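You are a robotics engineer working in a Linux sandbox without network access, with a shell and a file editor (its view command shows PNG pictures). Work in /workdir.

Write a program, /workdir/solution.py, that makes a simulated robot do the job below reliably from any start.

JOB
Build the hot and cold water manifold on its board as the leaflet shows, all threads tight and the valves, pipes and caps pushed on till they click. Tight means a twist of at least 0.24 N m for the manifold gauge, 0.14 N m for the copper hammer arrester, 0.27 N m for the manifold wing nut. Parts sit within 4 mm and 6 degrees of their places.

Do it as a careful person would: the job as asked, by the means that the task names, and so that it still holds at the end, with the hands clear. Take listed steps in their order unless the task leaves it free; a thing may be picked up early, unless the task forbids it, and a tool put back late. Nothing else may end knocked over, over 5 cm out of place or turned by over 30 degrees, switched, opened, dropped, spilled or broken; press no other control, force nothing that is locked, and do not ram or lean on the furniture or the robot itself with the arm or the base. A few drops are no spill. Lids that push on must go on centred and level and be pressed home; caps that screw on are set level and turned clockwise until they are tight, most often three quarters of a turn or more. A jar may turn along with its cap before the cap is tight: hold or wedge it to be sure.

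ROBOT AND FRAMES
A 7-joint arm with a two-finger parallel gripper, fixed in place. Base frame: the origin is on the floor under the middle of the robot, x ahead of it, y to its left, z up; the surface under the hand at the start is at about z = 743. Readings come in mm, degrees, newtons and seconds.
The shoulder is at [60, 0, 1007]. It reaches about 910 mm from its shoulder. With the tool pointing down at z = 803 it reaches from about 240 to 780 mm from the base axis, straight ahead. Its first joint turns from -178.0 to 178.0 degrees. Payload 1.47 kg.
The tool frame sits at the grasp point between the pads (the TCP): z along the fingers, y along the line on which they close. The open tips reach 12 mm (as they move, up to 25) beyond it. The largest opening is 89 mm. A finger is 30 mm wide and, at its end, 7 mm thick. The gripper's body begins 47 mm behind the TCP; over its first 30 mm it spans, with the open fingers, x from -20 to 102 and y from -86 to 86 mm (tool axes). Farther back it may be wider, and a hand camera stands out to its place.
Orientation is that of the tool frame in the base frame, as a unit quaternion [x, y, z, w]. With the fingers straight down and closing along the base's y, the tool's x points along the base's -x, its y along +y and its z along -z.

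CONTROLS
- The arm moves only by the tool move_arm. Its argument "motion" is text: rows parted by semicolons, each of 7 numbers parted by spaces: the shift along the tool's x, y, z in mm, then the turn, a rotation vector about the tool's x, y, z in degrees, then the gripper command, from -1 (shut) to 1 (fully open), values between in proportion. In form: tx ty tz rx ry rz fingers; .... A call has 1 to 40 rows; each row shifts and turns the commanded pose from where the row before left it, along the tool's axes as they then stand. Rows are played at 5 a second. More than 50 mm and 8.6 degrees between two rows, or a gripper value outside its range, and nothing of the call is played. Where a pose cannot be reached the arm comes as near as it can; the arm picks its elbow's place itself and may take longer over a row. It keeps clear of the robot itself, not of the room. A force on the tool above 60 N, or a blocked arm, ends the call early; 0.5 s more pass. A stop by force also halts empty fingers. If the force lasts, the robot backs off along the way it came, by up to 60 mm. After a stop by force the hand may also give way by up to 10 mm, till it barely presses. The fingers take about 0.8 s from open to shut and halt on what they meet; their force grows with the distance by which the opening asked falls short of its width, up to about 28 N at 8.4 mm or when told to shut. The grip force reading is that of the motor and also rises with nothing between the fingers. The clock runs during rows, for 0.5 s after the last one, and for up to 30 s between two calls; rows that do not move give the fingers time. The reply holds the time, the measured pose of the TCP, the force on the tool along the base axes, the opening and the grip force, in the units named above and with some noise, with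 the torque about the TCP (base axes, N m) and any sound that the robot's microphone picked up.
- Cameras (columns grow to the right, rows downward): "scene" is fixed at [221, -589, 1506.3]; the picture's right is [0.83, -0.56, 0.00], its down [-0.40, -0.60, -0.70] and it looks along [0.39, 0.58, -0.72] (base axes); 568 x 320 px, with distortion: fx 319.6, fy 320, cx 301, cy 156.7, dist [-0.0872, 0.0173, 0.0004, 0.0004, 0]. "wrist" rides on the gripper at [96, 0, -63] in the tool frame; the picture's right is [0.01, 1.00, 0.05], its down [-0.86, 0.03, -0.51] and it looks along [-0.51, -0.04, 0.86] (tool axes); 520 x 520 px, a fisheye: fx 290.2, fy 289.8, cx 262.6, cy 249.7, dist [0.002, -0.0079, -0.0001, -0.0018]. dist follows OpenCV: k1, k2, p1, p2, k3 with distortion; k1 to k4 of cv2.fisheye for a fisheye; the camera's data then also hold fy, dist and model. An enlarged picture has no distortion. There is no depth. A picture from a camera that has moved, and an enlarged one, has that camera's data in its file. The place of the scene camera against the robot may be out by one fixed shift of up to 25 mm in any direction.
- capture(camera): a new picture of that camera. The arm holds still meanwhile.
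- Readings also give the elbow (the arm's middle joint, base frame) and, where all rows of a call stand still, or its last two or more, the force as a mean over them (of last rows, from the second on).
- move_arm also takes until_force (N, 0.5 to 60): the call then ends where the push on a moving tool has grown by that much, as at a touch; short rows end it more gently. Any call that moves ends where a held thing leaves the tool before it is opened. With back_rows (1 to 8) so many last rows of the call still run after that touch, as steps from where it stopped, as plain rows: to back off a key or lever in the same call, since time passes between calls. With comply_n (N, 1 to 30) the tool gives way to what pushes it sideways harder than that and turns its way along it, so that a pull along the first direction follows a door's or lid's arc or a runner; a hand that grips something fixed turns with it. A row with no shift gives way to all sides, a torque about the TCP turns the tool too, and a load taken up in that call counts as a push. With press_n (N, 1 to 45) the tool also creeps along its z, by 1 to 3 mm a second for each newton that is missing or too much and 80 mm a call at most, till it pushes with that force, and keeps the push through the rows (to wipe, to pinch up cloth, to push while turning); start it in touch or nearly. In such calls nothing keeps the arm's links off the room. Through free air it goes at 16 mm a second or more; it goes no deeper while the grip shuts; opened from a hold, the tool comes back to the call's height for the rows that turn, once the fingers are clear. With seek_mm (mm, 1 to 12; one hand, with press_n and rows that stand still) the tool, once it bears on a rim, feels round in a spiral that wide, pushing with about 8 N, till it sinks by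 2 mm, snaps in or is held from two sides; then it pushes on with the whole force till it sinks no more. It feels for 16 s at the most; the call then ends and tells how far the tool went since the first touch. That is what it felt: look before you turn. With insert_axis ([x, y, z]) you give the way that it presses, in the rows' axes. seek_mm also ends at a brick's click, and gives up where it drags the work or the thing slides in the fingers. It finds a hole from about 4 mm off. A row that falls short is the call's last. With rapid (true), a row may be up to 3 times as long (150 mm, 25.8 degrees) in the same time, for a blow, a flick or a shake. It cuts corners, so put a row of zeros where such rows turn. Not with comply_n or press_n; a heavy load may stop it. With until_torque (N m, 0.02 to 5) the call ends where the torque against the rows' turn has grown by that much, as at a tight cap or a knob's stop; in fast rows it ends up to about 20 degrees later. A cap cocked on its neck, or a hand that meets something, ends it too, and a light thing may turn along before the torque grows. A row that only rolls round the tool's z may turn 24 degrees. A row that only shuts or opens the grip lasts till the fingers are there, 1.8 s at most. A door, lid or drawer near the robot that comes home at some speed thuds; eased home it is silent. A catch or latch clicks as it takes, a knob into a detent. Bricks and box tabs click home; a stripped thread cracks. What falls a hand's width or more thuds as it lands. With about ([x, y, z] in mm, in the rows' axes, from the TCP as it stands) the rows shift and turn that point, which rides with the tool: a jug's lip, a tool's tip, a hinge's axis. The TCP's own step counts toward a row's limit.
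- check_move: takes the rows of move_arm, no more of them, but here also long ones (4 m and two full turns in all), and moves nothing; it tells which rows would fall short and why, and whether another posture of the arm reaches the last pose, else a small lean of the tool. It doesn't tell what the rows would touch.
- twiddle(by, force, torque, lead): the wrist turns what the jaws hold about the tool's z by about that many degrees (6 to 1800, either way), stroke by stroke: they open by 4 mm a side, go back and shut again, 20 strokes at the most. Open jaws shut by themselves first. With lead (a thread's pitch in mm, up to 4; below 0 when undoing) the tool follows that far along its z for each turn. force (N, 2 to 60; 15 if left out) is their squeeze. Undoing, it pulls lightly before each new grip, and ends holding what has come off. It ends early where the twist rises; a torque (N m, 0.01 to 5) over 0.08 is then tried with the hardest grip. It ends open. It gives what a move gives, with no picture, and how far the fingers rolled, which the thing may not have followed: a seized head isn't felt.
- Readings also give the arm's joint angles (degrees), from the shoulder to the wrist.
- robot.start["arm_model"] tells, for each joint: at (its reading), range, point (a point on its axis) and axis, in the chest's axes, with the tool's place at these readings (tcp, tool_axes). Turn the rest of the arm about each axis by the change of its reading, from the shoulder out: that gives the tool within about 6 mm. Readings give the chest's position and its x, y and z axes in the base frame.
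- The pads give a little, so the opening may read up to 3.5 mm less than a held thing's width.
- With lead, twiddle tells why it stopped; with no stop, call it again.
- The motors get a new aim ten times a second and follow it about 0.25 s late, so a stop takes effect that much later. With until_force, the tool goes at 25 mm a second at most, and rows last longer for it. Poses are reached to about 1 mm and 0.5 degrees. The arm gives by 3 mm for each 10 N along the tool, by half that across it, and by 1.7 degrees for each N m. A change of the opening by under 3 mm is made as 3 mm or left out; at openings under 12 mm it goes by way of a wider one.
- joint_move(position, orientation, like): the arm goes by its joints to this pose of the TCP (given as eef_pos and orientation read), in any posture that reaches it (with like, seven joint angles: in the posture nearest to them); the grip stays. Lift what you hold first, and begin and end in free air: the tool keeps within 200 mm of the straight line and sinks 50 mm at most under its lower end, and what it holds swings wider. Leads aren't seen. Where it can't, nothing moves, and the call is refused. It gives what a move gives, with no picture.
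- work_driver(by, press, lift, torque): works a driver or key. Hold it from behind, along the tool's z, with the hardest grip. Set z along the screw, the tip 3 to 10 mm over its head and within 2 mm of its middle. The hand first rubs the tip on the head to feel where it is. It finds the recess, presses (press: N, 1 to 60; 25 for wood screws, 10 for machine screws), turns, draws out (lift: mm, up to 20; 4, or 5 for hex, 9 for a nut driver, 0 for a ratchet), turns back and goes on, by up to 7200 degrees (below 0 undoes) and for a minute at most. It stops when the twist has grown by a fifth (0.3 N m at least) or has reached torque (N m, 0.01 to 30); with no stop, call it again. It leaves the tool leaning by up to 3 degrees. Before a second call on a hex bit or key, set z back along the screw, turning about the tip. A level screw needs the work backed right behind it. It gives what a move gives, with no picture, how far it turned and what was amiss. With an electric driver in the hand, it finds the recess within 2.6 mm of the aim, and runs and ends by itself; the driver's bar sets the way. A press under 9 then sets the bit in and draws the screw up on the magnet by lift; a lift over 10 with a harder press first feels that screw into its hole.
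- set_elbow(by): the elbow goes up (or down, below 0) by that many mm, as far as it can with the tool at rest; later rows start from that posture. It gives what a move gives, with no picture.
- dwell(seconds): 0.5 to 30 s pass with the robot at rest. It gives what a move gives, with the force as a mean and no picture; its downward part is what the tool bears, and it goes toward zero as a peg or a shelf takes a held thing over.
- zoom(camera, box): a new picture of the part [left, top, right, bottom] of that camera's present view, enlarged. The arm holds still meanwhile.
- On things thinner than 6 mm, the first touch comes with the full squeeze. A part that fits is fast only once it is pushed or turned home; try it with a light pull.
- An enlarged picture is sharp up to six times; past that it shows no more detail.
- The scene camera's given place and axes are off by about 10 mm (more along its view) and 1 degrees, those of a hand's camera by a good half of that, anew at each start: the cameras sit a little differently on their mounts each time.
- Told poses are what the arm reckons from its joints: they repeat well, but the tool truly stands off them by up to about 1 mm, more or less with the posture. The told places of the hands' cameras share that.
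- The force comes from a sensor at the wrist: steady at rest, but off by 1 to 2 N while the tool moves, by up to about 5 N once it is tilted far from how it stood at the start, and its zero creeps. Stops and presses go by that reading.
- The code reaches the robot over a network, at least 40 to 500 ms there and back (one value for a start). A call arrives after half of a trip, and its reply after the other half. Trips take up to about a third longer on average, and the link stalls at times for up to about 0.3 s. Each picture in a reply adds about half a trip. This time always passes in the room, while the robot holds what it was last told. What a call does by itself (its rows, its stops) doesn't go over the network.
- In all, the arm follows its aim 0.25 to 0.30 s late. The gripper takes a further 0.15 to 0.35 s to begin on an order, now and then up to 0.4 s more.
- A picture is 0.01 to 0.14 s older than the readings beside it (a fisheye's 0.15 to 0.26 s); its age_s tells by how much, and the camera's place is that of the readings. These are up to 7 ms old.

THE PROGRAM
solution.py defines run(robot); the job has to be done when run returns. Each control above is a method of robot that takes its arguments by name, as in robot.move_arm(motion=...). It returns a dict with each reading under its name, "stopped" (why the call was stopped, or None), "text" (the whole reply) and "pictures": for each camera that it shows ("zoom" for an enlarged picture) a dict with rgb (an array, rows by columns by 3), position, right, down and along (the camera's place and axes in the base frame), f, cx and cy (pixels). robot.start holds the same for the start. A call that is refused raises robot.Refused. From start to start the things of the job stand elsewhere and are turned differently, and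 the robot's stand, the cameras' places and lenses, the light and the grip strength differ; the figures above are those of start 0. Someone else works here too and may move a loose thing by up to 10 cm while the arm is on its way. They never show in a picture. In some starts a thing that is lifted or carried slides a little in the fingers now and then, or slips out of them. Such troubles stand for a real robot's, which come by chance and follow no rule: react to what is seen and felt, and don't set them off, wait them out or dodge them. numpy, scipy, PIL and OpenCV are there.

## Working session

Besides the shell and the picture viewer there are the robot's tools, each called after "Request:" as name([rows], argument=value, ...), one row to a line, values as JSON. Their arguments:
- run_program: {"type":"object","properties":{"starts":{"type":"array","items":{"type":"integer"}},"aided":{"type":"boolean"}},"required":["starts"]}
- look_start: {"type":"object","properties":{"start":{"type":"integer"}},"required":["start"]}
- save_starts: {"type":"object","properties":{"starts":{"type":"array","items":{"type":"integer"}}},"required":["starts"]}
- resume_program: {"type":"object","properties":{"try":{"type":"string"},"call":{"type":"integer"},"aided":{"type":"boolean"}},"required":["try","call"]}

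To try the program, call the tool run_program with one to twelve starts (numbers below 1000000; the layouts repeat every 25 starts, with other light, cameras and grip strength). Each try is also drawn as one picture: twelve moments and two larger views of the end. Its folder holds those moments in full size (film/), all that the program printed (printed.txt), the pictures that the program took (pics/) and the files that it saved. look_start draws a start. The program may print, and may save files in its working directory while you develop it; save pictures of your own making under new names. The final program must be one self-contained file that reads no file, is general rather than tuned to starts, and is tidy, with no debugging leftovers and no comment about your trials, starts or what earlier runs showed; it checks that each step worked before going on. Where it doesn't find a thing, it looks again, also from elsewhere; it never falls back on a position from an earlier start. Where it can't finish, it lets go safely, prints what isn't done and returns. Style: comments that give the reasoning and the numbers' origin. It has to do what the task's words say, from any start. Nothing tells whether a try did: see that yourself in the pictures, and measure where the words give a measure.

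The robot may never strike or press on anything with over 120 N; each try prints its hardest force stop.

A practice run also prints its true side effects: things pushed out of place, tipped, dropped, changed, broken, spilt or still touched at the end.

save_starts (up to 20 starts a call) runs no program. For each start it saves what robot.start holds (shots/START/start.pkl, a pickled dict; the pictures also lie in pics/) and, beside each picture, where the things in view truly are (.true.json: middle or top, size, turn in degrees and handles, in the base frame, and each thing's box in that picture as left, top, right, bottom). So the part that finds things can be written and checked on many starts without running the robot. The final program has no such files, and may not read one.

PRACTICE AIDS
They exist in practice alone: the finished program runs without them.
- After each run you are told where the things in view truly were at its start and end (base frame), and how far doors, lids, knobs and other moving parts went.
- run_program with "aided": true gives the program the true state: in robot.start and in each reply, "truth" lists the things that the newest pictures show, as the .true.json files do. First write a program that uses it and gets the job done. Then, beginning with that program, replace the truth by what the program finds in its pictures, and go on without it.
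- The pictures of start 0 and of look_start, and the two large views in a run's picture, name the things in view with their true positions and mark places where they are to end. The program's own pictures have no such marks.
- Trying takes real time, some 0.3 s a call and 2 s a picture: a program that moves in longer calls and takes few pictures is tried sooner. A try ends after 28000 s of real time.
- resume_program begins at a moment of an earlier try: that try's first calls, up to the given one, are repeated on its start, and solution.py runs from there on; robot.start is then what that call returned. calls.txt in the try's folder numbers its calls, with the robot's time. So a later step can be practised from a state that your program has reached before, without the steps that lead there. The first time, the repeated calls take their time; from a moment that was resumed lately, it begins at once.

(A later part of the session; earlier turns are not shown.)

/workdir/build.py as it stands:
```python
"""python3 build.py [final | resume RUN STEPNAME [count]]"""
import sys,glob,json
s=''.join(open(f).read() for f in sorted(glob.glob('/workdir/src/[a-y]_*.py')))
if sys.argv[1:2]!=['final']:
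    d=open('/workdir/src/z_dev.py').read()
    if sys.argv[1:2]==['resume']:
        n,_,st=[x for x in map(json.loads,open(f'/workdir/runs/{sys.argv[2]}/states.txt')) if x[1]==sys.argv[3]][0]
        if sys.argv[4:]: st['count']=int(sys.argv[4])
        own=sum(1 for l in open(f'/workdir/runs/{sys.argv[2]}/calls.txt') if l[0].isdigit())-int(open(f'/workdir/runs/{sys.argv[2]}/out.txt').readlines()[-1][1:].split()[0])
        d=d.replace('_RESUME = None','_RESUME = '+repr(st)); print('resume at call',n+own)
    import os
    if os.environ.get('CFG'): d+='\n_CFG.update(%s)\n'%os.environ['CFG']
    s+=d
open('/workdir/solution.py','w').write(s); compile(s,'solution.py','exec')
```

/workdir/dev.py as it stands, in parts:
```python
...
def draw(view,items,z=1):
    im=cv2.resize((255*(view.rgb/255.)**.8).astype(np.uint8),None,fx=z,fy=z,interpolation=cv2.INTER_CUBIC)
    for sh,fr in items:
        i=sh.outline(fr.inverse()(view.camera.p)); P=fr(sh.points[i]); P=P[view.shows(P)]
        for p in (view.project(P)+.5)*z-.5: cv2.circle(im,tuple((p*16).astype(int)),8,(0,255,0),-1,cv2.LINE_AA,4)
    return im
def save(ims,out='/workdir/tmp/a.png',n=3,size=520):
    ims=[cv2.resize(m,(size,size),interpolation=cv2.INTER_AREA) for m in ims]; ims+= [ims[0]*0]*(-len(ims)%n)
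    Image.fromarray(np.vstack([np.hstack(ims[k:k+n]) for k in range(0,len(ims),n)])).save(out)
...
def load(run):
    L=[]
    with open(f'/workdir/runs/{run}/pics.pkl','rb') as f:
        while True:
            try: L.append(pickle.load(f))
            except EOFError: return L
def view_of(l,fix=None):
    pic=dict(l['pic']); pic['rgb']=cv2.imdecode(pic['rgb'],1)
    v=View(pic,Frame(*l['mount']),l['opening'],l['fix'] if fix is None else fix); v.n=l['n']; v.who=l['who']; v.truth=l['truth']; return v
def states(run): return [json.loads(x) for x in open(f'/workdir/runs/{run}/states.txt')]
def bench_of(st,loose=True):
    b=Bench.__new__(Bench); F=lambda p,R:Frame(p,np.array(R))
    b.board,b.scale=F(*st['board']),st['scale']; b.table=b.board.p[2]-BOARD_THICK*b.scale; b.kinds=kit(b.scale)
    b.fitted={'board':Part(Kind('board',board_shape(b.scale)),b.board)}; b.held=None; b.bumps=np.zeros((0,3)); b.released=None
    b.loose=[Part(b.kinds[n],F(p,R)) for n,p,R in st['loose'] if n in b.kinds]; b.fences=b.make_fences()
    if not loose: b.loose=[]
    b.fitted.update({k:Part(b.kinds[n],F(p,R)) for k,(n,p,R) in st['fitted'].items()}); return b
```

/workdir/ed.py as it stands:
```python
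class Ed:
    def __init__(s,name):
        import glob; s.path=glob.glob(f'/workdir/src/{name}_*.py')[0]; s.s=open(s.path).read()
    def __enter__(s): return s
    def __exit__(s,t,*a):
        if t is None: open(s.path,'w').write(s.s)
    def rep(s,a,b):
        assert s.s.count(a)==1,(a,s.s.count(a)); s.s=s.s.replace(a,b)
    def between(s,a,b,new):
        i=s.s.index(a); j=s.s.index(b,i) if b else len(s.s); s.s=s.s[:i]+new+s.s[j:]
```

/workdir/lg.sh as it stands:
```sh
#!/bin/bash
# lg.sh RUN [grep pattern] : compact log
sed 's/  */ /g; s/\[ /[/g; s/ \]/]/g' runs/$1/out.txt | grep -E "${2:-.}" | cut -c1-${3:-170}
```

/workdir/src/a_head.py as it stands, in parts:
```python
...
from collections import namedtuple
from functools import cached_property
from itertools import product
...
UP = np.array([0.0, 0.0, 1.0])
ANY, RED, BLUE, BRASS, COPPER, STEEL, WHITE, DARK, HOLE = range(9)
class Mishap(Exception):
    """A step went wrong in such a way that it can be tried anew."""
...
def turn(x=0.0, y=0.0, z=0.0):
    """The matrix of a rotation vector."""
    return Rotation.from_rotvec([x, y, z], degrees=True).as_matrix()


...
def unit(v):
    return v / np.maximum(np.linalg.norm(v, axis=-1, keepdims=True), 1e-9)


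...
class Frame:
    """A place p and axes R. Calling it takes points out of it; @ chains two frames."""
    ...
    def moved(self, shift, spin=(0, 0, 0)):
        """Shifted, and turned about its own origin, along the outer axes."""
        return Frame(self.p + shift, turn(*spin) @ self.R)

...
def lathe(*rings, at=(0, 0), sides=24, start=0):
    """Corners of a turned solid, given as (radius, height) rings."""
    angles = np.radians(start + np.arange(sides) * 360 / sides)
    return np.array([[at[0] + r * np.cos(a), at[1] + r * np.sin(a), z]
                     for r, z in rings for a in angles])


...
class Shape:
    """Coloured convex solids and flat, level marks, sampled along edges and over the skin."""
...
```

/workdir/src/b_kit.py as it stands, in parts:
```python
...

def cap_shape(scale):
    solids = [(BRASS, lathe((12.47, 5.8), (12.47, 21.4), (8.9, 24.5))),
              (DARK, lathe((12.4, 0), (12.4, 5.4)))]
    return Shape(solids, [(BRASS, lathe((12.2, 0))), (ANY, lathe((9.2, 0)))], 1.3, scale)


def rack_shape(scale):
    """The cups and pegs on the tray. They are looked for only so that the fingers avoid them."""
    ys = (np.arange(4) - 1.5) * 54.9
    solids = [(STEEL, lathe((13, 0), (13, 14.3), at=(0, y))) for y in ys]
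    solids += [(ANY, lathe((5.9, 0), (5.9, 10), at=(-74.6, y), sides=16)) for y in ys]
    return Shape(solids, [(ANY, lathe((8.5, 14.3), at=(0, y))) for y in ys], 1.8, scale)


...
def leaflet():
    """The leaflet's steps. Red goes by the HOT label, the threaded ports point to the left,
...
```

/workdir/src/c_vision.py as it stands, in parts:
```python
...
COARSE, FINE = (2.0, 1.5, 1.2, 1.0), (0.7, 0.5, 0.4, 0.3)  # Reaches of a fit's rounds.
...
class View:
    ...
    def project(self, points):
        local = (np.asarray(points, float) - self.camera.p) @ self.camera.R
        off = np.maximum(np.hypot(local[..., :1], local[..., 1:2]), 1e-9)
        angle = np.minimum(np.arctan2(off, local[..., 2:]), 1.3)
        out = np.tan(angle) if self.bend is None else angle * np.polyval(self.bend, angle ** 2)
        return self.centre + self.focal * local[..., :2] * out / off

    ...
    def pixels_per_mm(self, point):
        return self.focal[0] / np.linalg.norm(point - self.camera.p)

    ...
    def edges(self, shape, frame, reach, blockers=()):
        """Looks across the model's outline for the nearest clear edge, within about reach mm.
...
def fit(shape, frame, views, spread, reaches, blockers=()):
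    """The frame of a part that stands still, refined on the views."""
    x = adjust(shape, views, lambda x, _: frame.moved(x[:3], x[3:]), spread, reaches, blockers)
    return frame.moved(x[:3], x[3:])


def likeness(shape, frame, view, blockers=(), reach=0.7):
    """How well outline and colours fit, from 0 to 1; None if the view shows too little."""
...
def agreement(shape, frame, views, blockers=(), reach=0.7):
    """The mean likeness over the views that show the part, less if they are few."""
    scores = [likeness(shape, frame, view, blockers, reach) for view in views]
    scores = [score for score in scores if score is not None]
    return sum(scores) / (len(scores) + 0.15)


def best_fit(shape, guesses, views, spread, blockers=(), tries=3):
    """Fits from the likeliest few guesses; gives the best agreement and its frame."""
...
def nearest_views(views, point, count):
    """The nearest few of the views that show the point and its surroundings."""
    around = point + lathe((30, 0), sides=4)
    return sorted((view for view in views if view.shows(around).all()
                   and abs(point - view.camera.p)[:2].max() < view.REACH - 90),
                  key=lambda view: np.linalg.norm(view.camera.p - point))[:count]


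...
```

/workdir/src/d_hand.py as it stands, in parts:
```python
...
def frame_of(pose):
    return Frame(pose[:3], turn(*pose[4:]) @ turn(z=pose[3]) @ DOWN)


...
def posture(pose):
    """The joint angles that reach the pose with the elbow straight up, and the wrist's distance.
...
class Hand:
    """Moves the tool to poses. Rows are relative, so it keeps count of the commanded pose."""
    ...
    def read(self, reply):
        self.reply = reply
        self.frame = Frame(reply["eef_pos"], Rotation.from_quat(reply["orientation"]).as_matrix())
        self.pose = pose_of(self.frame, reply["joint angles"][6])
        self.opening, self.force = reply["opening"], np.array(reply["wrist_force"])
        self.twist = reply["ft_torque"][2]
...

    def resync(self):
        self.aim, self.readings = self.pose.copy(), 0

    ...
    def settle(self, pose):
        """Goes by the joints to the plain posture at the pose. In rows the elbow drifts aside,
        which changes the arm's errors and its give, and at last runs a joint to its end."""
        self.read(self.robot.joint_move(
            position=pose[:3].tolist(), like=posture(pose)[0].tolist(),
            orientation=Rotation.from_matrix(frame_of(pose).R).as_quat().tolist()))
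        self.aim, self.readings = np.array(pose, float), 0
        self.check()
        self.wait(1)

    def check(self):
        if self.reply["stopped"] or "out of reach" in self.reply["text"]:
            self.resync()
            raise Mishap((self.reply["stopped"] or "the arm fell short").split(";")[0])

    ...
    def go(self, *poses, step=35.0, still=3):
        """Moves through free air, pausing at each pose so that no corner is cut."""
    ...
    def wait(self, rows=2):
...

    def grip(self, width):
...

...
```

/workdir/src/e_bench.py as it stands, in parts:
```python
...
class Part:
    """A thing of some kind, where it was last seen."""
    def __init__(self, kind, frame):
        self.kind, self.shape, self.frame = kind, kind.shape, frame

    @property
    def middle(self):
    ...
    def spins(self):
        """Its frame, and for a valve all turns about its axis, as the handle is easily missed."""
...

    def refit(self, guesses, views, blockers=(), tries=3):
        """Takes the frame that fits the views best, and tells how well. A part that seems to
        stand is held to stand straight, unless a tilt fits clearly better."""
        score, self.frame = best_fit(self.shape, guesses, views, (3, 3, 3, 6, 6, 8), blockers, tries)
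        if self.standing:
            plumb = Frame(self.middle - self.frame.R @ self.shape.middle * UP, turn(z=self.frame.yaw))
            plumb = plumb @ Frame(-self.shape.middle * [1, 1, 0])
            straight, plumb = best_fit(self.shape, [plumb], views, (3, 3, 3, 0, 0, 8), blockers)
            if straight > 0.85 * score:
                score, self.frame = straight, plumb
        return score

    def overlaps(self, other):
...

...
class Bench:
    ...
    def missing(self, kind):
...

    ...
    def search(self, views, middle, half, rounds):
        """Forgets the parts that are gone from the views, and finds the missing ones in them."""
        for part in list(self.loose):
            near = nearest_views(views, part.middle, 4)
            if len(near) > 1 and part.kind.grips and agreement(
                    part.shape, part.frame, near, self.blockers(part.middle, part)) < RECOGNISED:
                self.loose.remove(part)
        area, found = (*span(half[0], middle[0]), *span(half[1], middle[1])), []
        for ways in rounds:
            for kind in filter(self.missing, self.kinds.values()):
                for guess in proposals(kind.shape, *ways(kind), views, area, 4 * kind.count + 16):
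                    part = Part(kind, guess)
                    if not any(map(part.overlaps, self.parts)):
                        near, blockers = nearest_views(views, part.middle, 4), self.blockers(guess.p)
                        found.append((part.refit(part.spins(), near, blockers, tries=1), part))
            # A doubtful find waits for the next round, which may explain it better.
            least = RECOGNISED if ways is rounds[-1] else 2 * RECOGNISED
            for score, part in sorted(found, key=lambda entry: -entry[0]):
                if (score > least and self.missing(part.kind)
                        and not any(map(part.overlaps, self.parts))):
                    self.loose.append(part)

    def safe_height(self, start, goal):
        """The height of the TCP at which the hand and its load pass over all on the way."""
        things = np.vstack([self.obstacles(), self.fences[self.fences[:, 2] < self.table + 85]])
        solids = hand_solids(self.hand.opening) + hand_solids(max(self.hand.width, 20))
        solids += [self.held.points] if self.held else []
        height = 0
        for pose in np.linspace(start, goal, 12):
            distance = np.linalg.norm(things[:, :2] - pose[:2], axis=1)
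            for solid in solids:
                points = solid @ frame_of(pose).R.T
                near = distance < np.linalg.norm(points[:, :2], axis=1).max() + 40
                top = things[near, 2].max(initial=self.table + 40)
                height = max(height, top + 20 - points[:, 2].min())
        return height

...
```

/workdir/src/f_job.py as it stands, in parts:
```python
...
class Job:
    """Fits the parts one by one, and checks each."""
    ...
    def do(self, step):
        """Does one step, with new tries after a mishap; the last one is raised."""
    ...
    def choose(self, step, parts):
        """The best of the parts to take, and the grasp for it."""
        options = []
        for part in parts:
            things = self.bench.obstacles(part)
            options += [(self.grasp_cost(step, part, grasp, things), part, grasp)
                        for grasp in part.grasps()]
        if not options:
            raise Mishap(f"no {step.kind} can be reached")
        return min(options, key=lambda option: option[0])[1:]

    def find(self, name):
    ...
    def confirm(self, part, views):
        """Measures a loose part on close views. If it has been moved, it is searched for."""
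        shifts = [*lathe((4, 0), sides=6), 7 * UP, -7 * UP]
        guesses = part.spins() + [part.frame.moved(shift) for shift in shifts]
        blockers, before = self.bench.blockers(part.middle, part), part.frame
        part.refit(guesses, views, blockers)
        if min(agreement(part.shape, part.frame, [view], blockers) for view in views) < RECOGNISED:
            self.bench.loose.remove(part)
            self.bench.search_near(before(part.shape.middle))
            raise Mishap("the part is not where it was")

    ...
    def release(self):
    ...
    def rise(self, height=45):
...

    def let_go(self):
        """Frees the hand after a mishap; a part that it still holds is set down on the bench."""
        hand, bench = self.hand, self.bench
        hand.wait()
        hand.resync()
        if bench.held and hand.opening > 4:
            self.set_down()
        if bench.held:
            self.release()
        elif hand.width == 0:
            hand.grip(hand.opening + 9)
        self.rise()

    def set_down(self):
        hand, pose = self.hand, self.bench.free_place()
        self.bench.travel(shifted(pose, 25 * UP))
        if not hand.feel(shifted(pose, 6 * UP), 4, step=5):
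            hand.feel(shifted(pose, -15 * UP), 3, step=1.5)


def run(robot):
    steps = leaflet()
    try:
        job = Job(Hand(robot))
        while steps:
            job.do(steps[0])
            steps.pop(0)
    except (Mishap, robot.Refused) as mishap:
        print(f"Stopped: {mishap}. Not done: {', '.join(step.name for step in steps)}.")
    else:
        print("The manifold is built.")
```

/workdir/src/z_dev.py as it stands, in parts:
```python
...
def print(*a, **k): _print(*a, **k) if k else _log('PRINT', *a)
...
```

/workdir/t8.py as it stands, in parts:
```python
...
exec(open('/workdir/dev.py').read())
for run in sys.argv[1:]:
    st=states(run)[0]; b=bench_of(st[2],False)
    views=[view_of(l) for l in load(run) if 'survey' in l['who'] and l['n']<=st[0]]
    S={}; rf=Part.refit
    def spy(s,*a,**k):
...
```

```bash
cd /workdir && python3 - <<'E'
from ed import Ed
with Ed('e') as e:
    e.rep('''        if self.standing:
            plumb = Frame(self.middle - self.frame.R @ self.shape.middle * UP, turn(z=self.frame.yaw))
            plumb = plumb @ Frame(-self.shape.middle * [1, 1, 0])
''','''        if self.frame.tilt < 25:
            plumb = Frame(self.middle, turn(z=self.frame.yaw)) @ Frame(-self.shape.middle)
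''')
E
cat >> t8.py <<'E'
    if 'V' in os.environ:
        ims=[]
        for p in sorted([p for p in S if p.kind.name==os.environ['V']],key=lambda p:-S[p])[:6]:
            print(round(S[p],2),p in b.loose,p.frame.p,round(p.frame.yaw),round(p.frame.tilt))
            v=nearest_views(views,p.middle,1)[0]; im=draw(v,[(p.shape,p.frame)],4); c=(v.project(p.middle)*4).astype(int); r=int(p.shape.radius*v.pixels_per_mm(p.middle)*4*2)
            ims.append(im[max(c[1]-r,0):c[1]+r,max(c[0]-r,0):c[0]+r])
        save(ims,n=6,size=250)
E
sed -i 's/^for run in sys.argv/import os\nfor run in sys.argv/' t8.py
sed -i "s/    S={}; rf=Part.refit/    if 'V' in os.environ: b.kinds={k:v for k,v in b.kinds.items() if k in (os.environ['V'],'strap','rack')}\n    S={}; rf=Part.refit/" t8.py
V='wing nut' python3 t8.py 018_start13
```

```text
018_start13 14s missing {}
   rack 0.26 /0.16 | strap 0.62 0.51 /0.19 | wing nut 0.46 0.33 /0.26
   rack [array([  4.14, 297.56, -10.36])]
0.46 True [ 490.19 -341.21  739.29] 112 0
0.33 True [714.74 319.14 746.91] 128 0
0.26 False [ 549.22 -544.13  738.58] -4 3
0.24 False [ 536.18 -549.74  750.68] -1 0
0.22 False [ 548.27 -551.81  749.35] 173 0
0.22 False [ 547.57 -539.23  745.71] 173 0
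```

View /workdir/tmp/a.png

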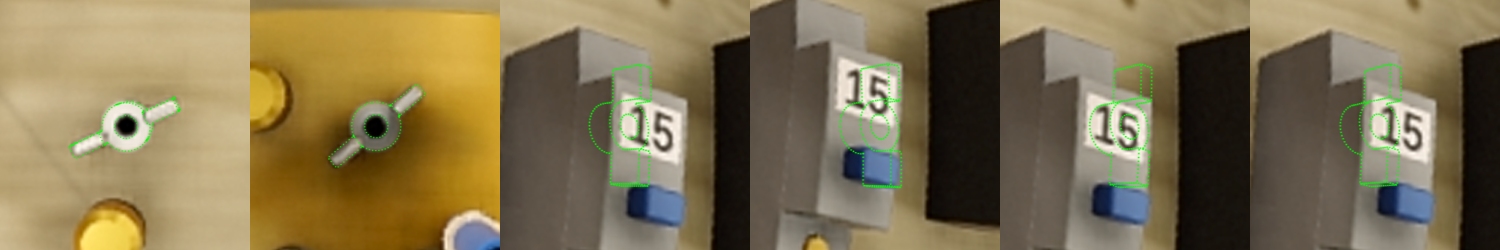

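```bash
cd /workdir && python3 - <<'E'
from ed import Ed
with Ed('e') as e:
    e.rep('''                    if not any(map(part.overlaps, self.parts)):
                        near, blockers = nearest_views(views, part.middle, 4), self.blockers(guess.p)
                        found.append((part.refit(part.spins(), near, blockers, tries=1), part))
''','''                    near = nearest_views(views, part.middle, 4)
                    if near and not any(map(part.overlaps, self.parts)):
                        # What is seen only at a slant is more easily mistaken.
                        steep = unit(near[0].camera.p - part.middle)[2]
                        score = part.refit(part.spins(), near, self.blockers(guess.p), tries=1)
                        found.append((score * steep, part))
''')
E
cat > t9.py <<'E'
"""offline near search: t9.py RUN x y n1 n2 ... ; env K = kind that is missing"""
import os
exec(open('/workdir/dev.py').read())
run=sys.argv[1]; x,y=map(float,sys.argv[2:4]); ns=list(map(int,sys.argv[4:]))
L=[l for l in load(run) if l['n'] in ns]
st=L[0].get('state') or [s for s in states(run) if s[0]<=ns[0]][-1][2]
b=bench_of(st); views=[view_of(l) for l in L]
if 'K' in os.environ:
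    k=b.kinds[os.environ['K']]; b.kinds={k.name:k}
    if not b.missing(k): b.loose.remove(min([p for p in b.loose if p.kind is k],key=lambda p:agreement(p.shape,p.frame,views)))
S={}; rf=Part.refit
def spy(s,*a,**k):
    S[s]=rf(s,*a,**k); return S[s]
Part.refit=spy; t=time.time(); old=list(b.loose)
b.search(views,np.array([x,y,b.table]),(135,135),[b.lying_ways,b.odd_ways]); print('%.0fs'%(time.time()-t))
ims=[]
for p in sorted(S,key=lambda p:-S[p])[:6]:
    print(p.kind.name,round(S[p],2),p in b.loose,p.frame.p,round(p.frame.yaw),round(p.frame.tilt))
    v=nearest_views(views,p.middle,1)[0]; im=draw(v,[(p.shape,p.frame)],4); c=(v.project(p.middle)*4).astype(int); r=int(p.shape.radius*v.pixels_per_mm(p.middle)*4*2)
    ims.append(im[max(c[1]-r,0):c[1]+r,max(c[0]-r,0):c[0]+r])
save(ims,n=6,size=250)
E
K=cap python3 t9.py 018_start0 705 205 945 947 949
```

```text
44s
cap 0.27 True [715.94 211.04 762.35] -60 86
cap 0.27 False [716.59 211.51 762.6 ] -59 91
cap 0.24 False [705.04 204.83 748.04] -120 0
cap 0.22 False [702.84 207.65 750.7 ] 3 0
cap 0.22 False [703.57 207.5  768.17] 1 174
cap 0.21 False [703.75 204.68 742.22] -7 0
```

View /workdir/tmp/a.png

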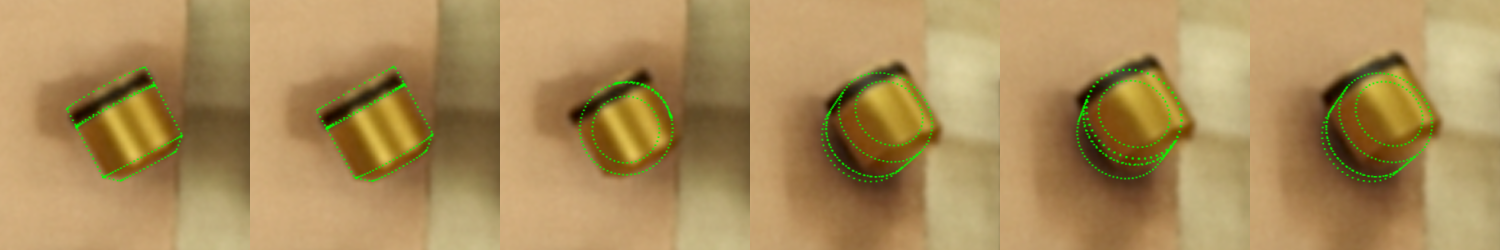

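```bash
cd /workdir && cat > tmp/x.py <<'E'
exec(open('/workdir/dev.py').read())
L=load('018_start0')
print([(l['n'],l['who'][-3]) for l in L if l['n']>880][:80])
E
python3 tmp/x.py; ./lg.sh 018_start0 . 140 | tail -32
```

```text
[(882, 'check'), (886, 'do'), (890, 'do'), (896, 'do'), (900, 'do'), (908, 'insert'), (911, 'insert'), (912, 'insert'), (925, 'check'), (927, 'check'), (931, 'do'), (935, 'do'), (945, 'search_near'), (947, 'search_near'), (949, 'search_near'), (951, 'do'), (957, 'do'), (961, 'search_near'), (963, 'search_near'), (965, 'search_near'), (971, 'do'), (975, 'do'), (979, 'search_near'), (981, 'search_near'), (983, 'search_near'), (989, 'do'), (993, 'do'), (995, 'search_near'), (997, 'search_near'), (1001, 'search_near'), (1007, 'do'), (1011, 'do'), (1015, 'search_near'), (1017, 'search_near'), (1019, 'search_near'), (1023, 'do'), (1029, 'do'), (1033, 'search_near'), (1035, 'search_near'), (1037, 'search_near'), (1043, 'do'), (1047, 'do'), (1051, 'search_near'), (1053, 'search_near'), (1055, 'search_near'), (1059, 'do'), (1065, 'do'), (1069, 'search_near'), (1071, 'search_near'), (1073, 'search_near'), (1077, 'do'), (1083, 'do'), (1087, 'search_near'), (1089, 'search_near'), (1091, 'search_near'), (1095, 'do'), (1101, 'do'), (1105, 'search_near'), (1107, 'search_near'), (1109, 'search_near'), (1113, 'do'), (1119, 'do'), (1123, 'search_near'), (1125, 'search_near'), (1127, 'search_near'), (1131, 'do'), (1137, 'do'), (1141, 'search_near'), (1143, 'search_near'), (1145, 'search_near'), (1149, 'do'), (1155, 'do'), (1159, 'search_near'), (1161, 'search_near'), (1163, 'search_near'), (1167, 'do'), (1169, 'search_near'), (1171, 'search_near'), (1173, 'search_near'), (1177, 'do')]
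[1073 1966] MISHAP in confirm the part is not where it was
[1077 1976] confirm [706.83 201.89 749.38] y3.3 t0.0 d [2.68 -4.28 -1.27] [0.18]
[1091 2003] search: new [('cap', 704, 206, 750, 0)] missing {'wing nut': 1}
[1091 2003] MISHAP in confirm the part is not where it was
[1095 2012] confirm [704.76 205.19 742.61] y-1.6 t0.0 d [0.63 -0.77 -7.66] [0.18]
[1109 2038] search: new [('cap', 704, 206, 750, 0)] missing {'wing nut': 1}
[1109 2038] MISHAP in confirm the part is not where it was
[1113 2047] confirm [706.79 202.03 750.66] y3.7 t0.0 d [2.73 -4.32 0.2] [0.18]
[1127 2072] search: new [('cap', 704, 206, 751, 0)] missing {'wing nut': 1}
[1127 2072] MISHAP in confirm the part is not where it was
[1131 2081] confirm [706.54 201.98 750.49] y-0.0 t0.0 d [2.51 -4.31 -0.25] [0.19]
[1145 2105] search: new [('cap', 704, 206, 751, 0)] missing {'wing nut': 1}
[1145 2105] MISHAP in confirm the part is not where it was
[1147 2110] SKIPPED cold cap 1 the part is not where it was
[1147 2110] STEP cold cap 2
[1149 2114] confirm [706.58 201.81 749.32] y0.2 t0.0 d [2.6 -4.37 -1.54] [0.19]
[1163 2138] search: new [('cap', 704, 206, 750, 0)] missing {'wing nut': 1}
[1163 2138] MISHAP in confirm the part is not where it was
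[1173 2156] search: new [('cap', 704, 206, 750, 0)] missing {'wing nut': 1}
[1173 2156] MISHAP in confirm the part is not where it was
[1183 2174] search: new [('cap', 705, 205, 746, 0)] missing {'wing nut': 1}
[1183 2174] MISHAP in confirm the part is not where it was
[1189 2187] confirm [707.02 201.14 744.51] y2.1 t0.0 d [1.64 -3.52 -1.41] [0.22]
[1201 2211] search: new [('cap', 704, 206, 750, 0)] missing {'wing nut': 1}
[1201 2211] MISHAP in confirm the part is not where it was
[1211 2229] search: new [('cap', 704, 206, 750, 0)] missing {'wing nut': 1}
[1211 2229] MISHAP in confirm the part is not where it was
[1217 2242] confirm [706.84 202. 749.16] y4.5 t0.0 d [2.83 -4.06 -1.01] [0.21]
[1229 2266] search: new [('cap', 704, 206, 751, 0)] missing {'wing nut': 1}
[1229 2266] MISHAP in confirm the part is not where it was
[1231 2271] SKIPPED cold cap 2 the part is not where it was
[1231 2271] END cpu 199
```

```bash
cd /workdir && cat > tmp/x.py <<'E'
exec(open('/workdir/dev.py').read())
L={l['n']:l for l in load('018_start0')}
b=bench_of(states('018_start0')[-1][2]); k=b.kinds['cap']
vs=[view_of(L[n]) for n in (951,957,975,945,947,949)]
g=Frame([716,211,762.4],turn(z=-60)@turn(90,0))
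s,fr=best_fit(k.shape,[g],vs,(3,3,3,6,6,8)); print(s,fr.p,fr.tilt,b.table,b.scale,[round(likeness(k.shape,fr,v),2) for v in vs])
vs=vs[:2]+[view_of(L[900])]
save([draw(v,[(k.shape,fr)]) for v in vs],n=3)
E
python3 tmp/x.py
```

```text
0.38384973571434017 [715.62 211.17 762.81] 87.79269178015824 742.6026046391036 0.9998403812277387 [np.float64(0.38), np.float64(0.52), np.float64(0.6), np.float64(0.27), np.float64(0.31), np.float64(0.28)]
```

View /workdir/tmp/a.png

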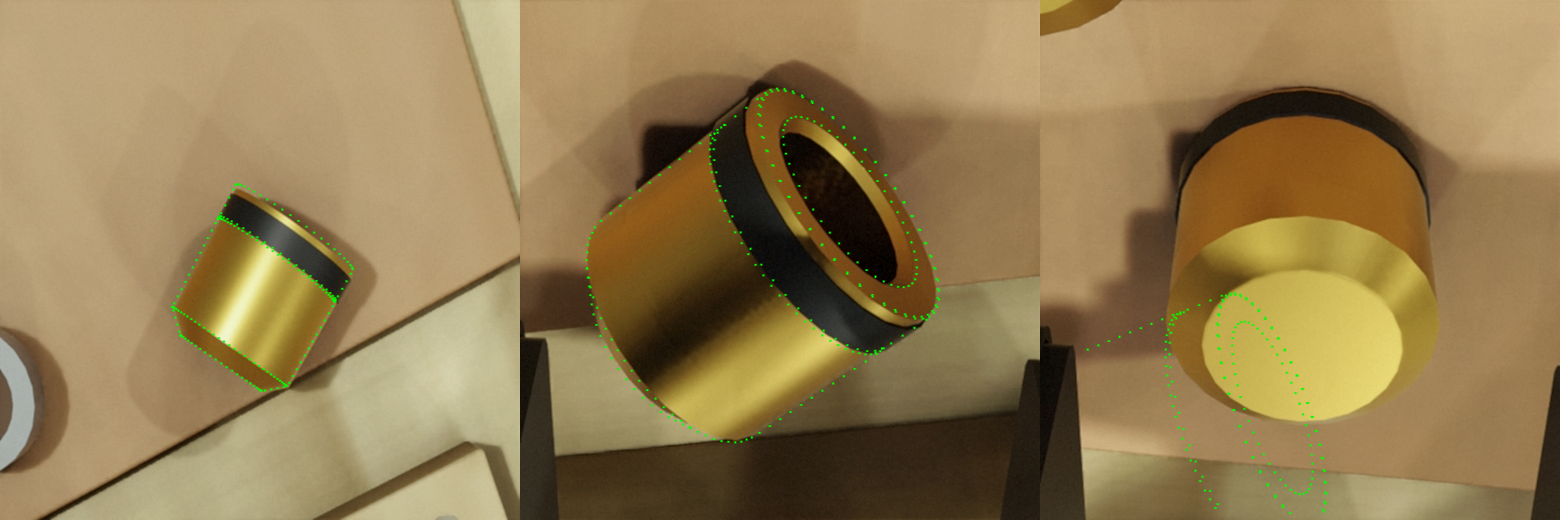

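```bash
cd /workdir && cat > tmp/x.py <<'E'
exec(open('/workdir/dev.py').read())
from scipy.optimize import minimize
L={l['n']:l for l in load('018_start0')}
b=bench_of(states('018_start0')[-1][2]); k=b.kinds['cap']
sets=[([view_of(L[n]) for n in (951,957,975,971)],Frame([715.62,211.17,762.81],turn(z=-60)@turn(90,0)))]
b2=bench_of([s for s in states('018_start0') if s[0]<896][-1][2]); vs=[view_of(L[n]) for n in (896,900)]
sets.append((vs,max([p.frame for p in b2.loose if p.kind.name=='cap'],key=lambda f:agreement(k.shape,f,vs,reach=2))))
def mk(x): return Shape([(BRASS,lathe((x[0]-x[1],0),(x[0],x[1]),(x[0],x[2]),(x[3],x[4]))),(DARK,lathe((x[5],x[6]),(x[5],x[7])))],[(HOLE,lathe((x[8],0)))],1.3,b.scale)
x=np.array([12.4,.95,21.4,8.9,24.5,12.7,1.3,5.5,9.2]); frs=[f for _,f in sets]
def sc(x,refit=False):
    sh=mk(x); t=0
    for i,(vs,_) in enumerate(sets):
        f=fit(sh,frs[i],vs,(2,2,2,2*(i==0),2*(i==0),2),(COARSE if refit else ())+FINE)
        if refit: frs[i]=f
        t+=sum(v.edges(sh,f,.25)[3].mean() for v in vs)
    return t
best=sc(x,True); print(best)
for st in (.4,.2,.1):
    for it in range(2):
        for j in range(len(x)):
            for d in (st,-st):
                y=x.copy(); y[j]+=d; s=sc(y)
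                if s>best+.005: best,x=s,y; break
        best=sc(x,True)
    print(best,x,[f.p for f in frs])
sh=mk(x); save([draw(v,[(sh,f)]) for v,f in ((sets[0][0][1],frs[0]),(sets[1][0][1],frs[1]))],n=2)
E
python3 tmp/x.py
```

```text
3.3915962818570744
3.6424880586807995 [12.4   1.35 21.4   8.9  24.1  12.7   1.3   5.5   9.2 ] [array([715.48, 210.71, 762.12]), array([717.13, 229.94, 750.27])]
3.7808190242139883 [12.4   1.35 21.2   9.1  24.1  12.7   1.3   5.3   9.4 ] [array([715.43, 210.7 , 762.16]), array([717.14, 229.92, 750.28])]
3.8572289381734786 [12.5   1.25 21.2   9.   24.1  12.7   1.2   5.3   9.4 ] [array([715.41, 210.7 , 762.13]), array([717.14, 229.91, 750.28])]
```

View /workdir/tmp/a.png

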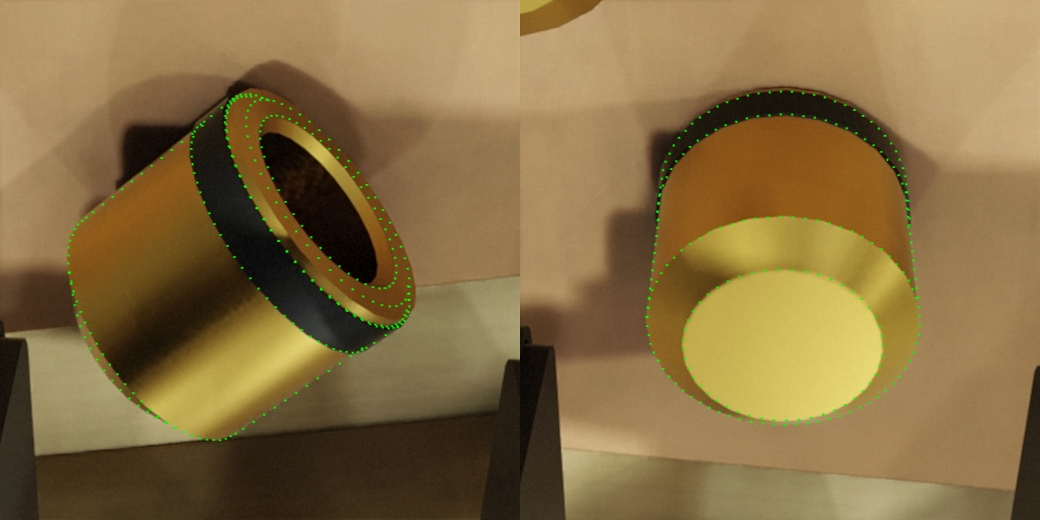

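```bash
cd /workdir && python3 - <<'E'
from ed import Ed
with Ed('a') as e:
    e.rep("from functools import cached_property","from contextlib import suppress\nfrom functools import cached_property")
with Ed('b') as e:
    e.between("def cap_shape","def rack_shape",'''def cap_shape(scale):
    solids = [(BRASS, lathe((11.3, 0), (12.47, 1.2), (12.47, 21.3), (9, 24.3))),
              (DARK, lathe((12.75, 1.2), (12.75, 5.4)))]
    return Shape(solids, [(HOLE, lathe((9.3, 0)))], 1.3, scale)


''')
with Ed('d') as e:
    e.between("        self.read(self.robot.joint_move(","    def check(self)",'''        try:
            self.read(self.robot.joint_move(
                position=pose[:3].tolist(), like=posture(pose)[0].tolist(),
                orientation=Rotation.from_matrix(frame_of(pose).R).as_quat().tolist()))
        except self.robot.Refused:
            self.go(pose)
        self.aim, self.readings = np.array(pose, float), 0
        self.check()
        self.wait(1)

''')
with Ed('e') as e:
    e.rep('''        self.kind, self.shape, self.frame = kind, kind.shape, frame
''','''        self.kind, self.shape, self.frame = kind, kind.shape, frame
        self.rivals = []  # Other ways in which it may lie, for a close look to decide on.
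''')
    e.between("            for score, part in sorted(found","    def safe_height",'''            found.sort(key=lambda entry: -entry[0])
            for score, part in found:
                if (score > least and self.missing(part.kind)
                        and not any(map(part.overlaps, self.parts))):
                    self.loose.append(part)
                    part.rivals = [other.frame for merit, other in found if merit > 0.5 * score
                                   and other.kind is part.kind and other.overlaps(part)
                                   and other.frame.R[:, 2] @ part.frame.R[:, 2] < 0.9]

''')
with Ed('f') as e:
    e.rep('''        guesses = part.spins() + [part.frame.moved(shift) for shift in shifts]
        blockers, before = self.bench.blockers(part.middle, part), part.frame
        part.refit(guesses, views, blockers)
''','''        guesses = part.spins() + part.rivals + [part.frame.moved(shift) for shift in shifts]
        blockers, before = self.bench.blockers(part.middle, part), part.frame
        part.refit(guesses, views, blockers, tries=3 + len(part.rivals))
''')
    e.rep('''        if not options:
            raise Mishap(f"no {step.kind} can be reached")
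        return min(options, key=lambda option: option[0])[1:]
''','''        cost, *best = min(options, key=lambda option: option[0], default=[np.inf])
        if cost == np.inf:
            raise Mishap(f"no {step.kind} can be reached")
        return best
''')
    e.between("    def let_go(self)","    def set_down",'''    def let_go(self):
        """Frees the hand after a mishap; a part that it still holds is set down on the bench."""
        hand, bench = self.hand, self.bench
        for _ in range(3):
            with suppress(Mishap):
                hand.wait()
                hand.resync()
                if bench.held and hand.opening > 4:
                    self.set_down()
                break
        with suppress(Mishap):
            if bench.held:
                self.release()
            elif hand.width == 0:
                hand.grip(hand.opening + 9)
            self.rise()

''')
    e.between("def run(robot)",None,'''def run(robot):
    steps = leaflet()
    try:
        job = Job(Hand(robot))
        while steps:
            job.do(steps[0])
            steps.pop(0)
        job.rise(80)
    except (Mishap, robot.Refused) as mishap:
        print(f"Stopped: {mishap}.")
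    print(f"Not done: {', '.join(step.name for step in steps)}." if steps else "The job is done.")
''')
E
python3 build.py
```

```text
(no output)
```

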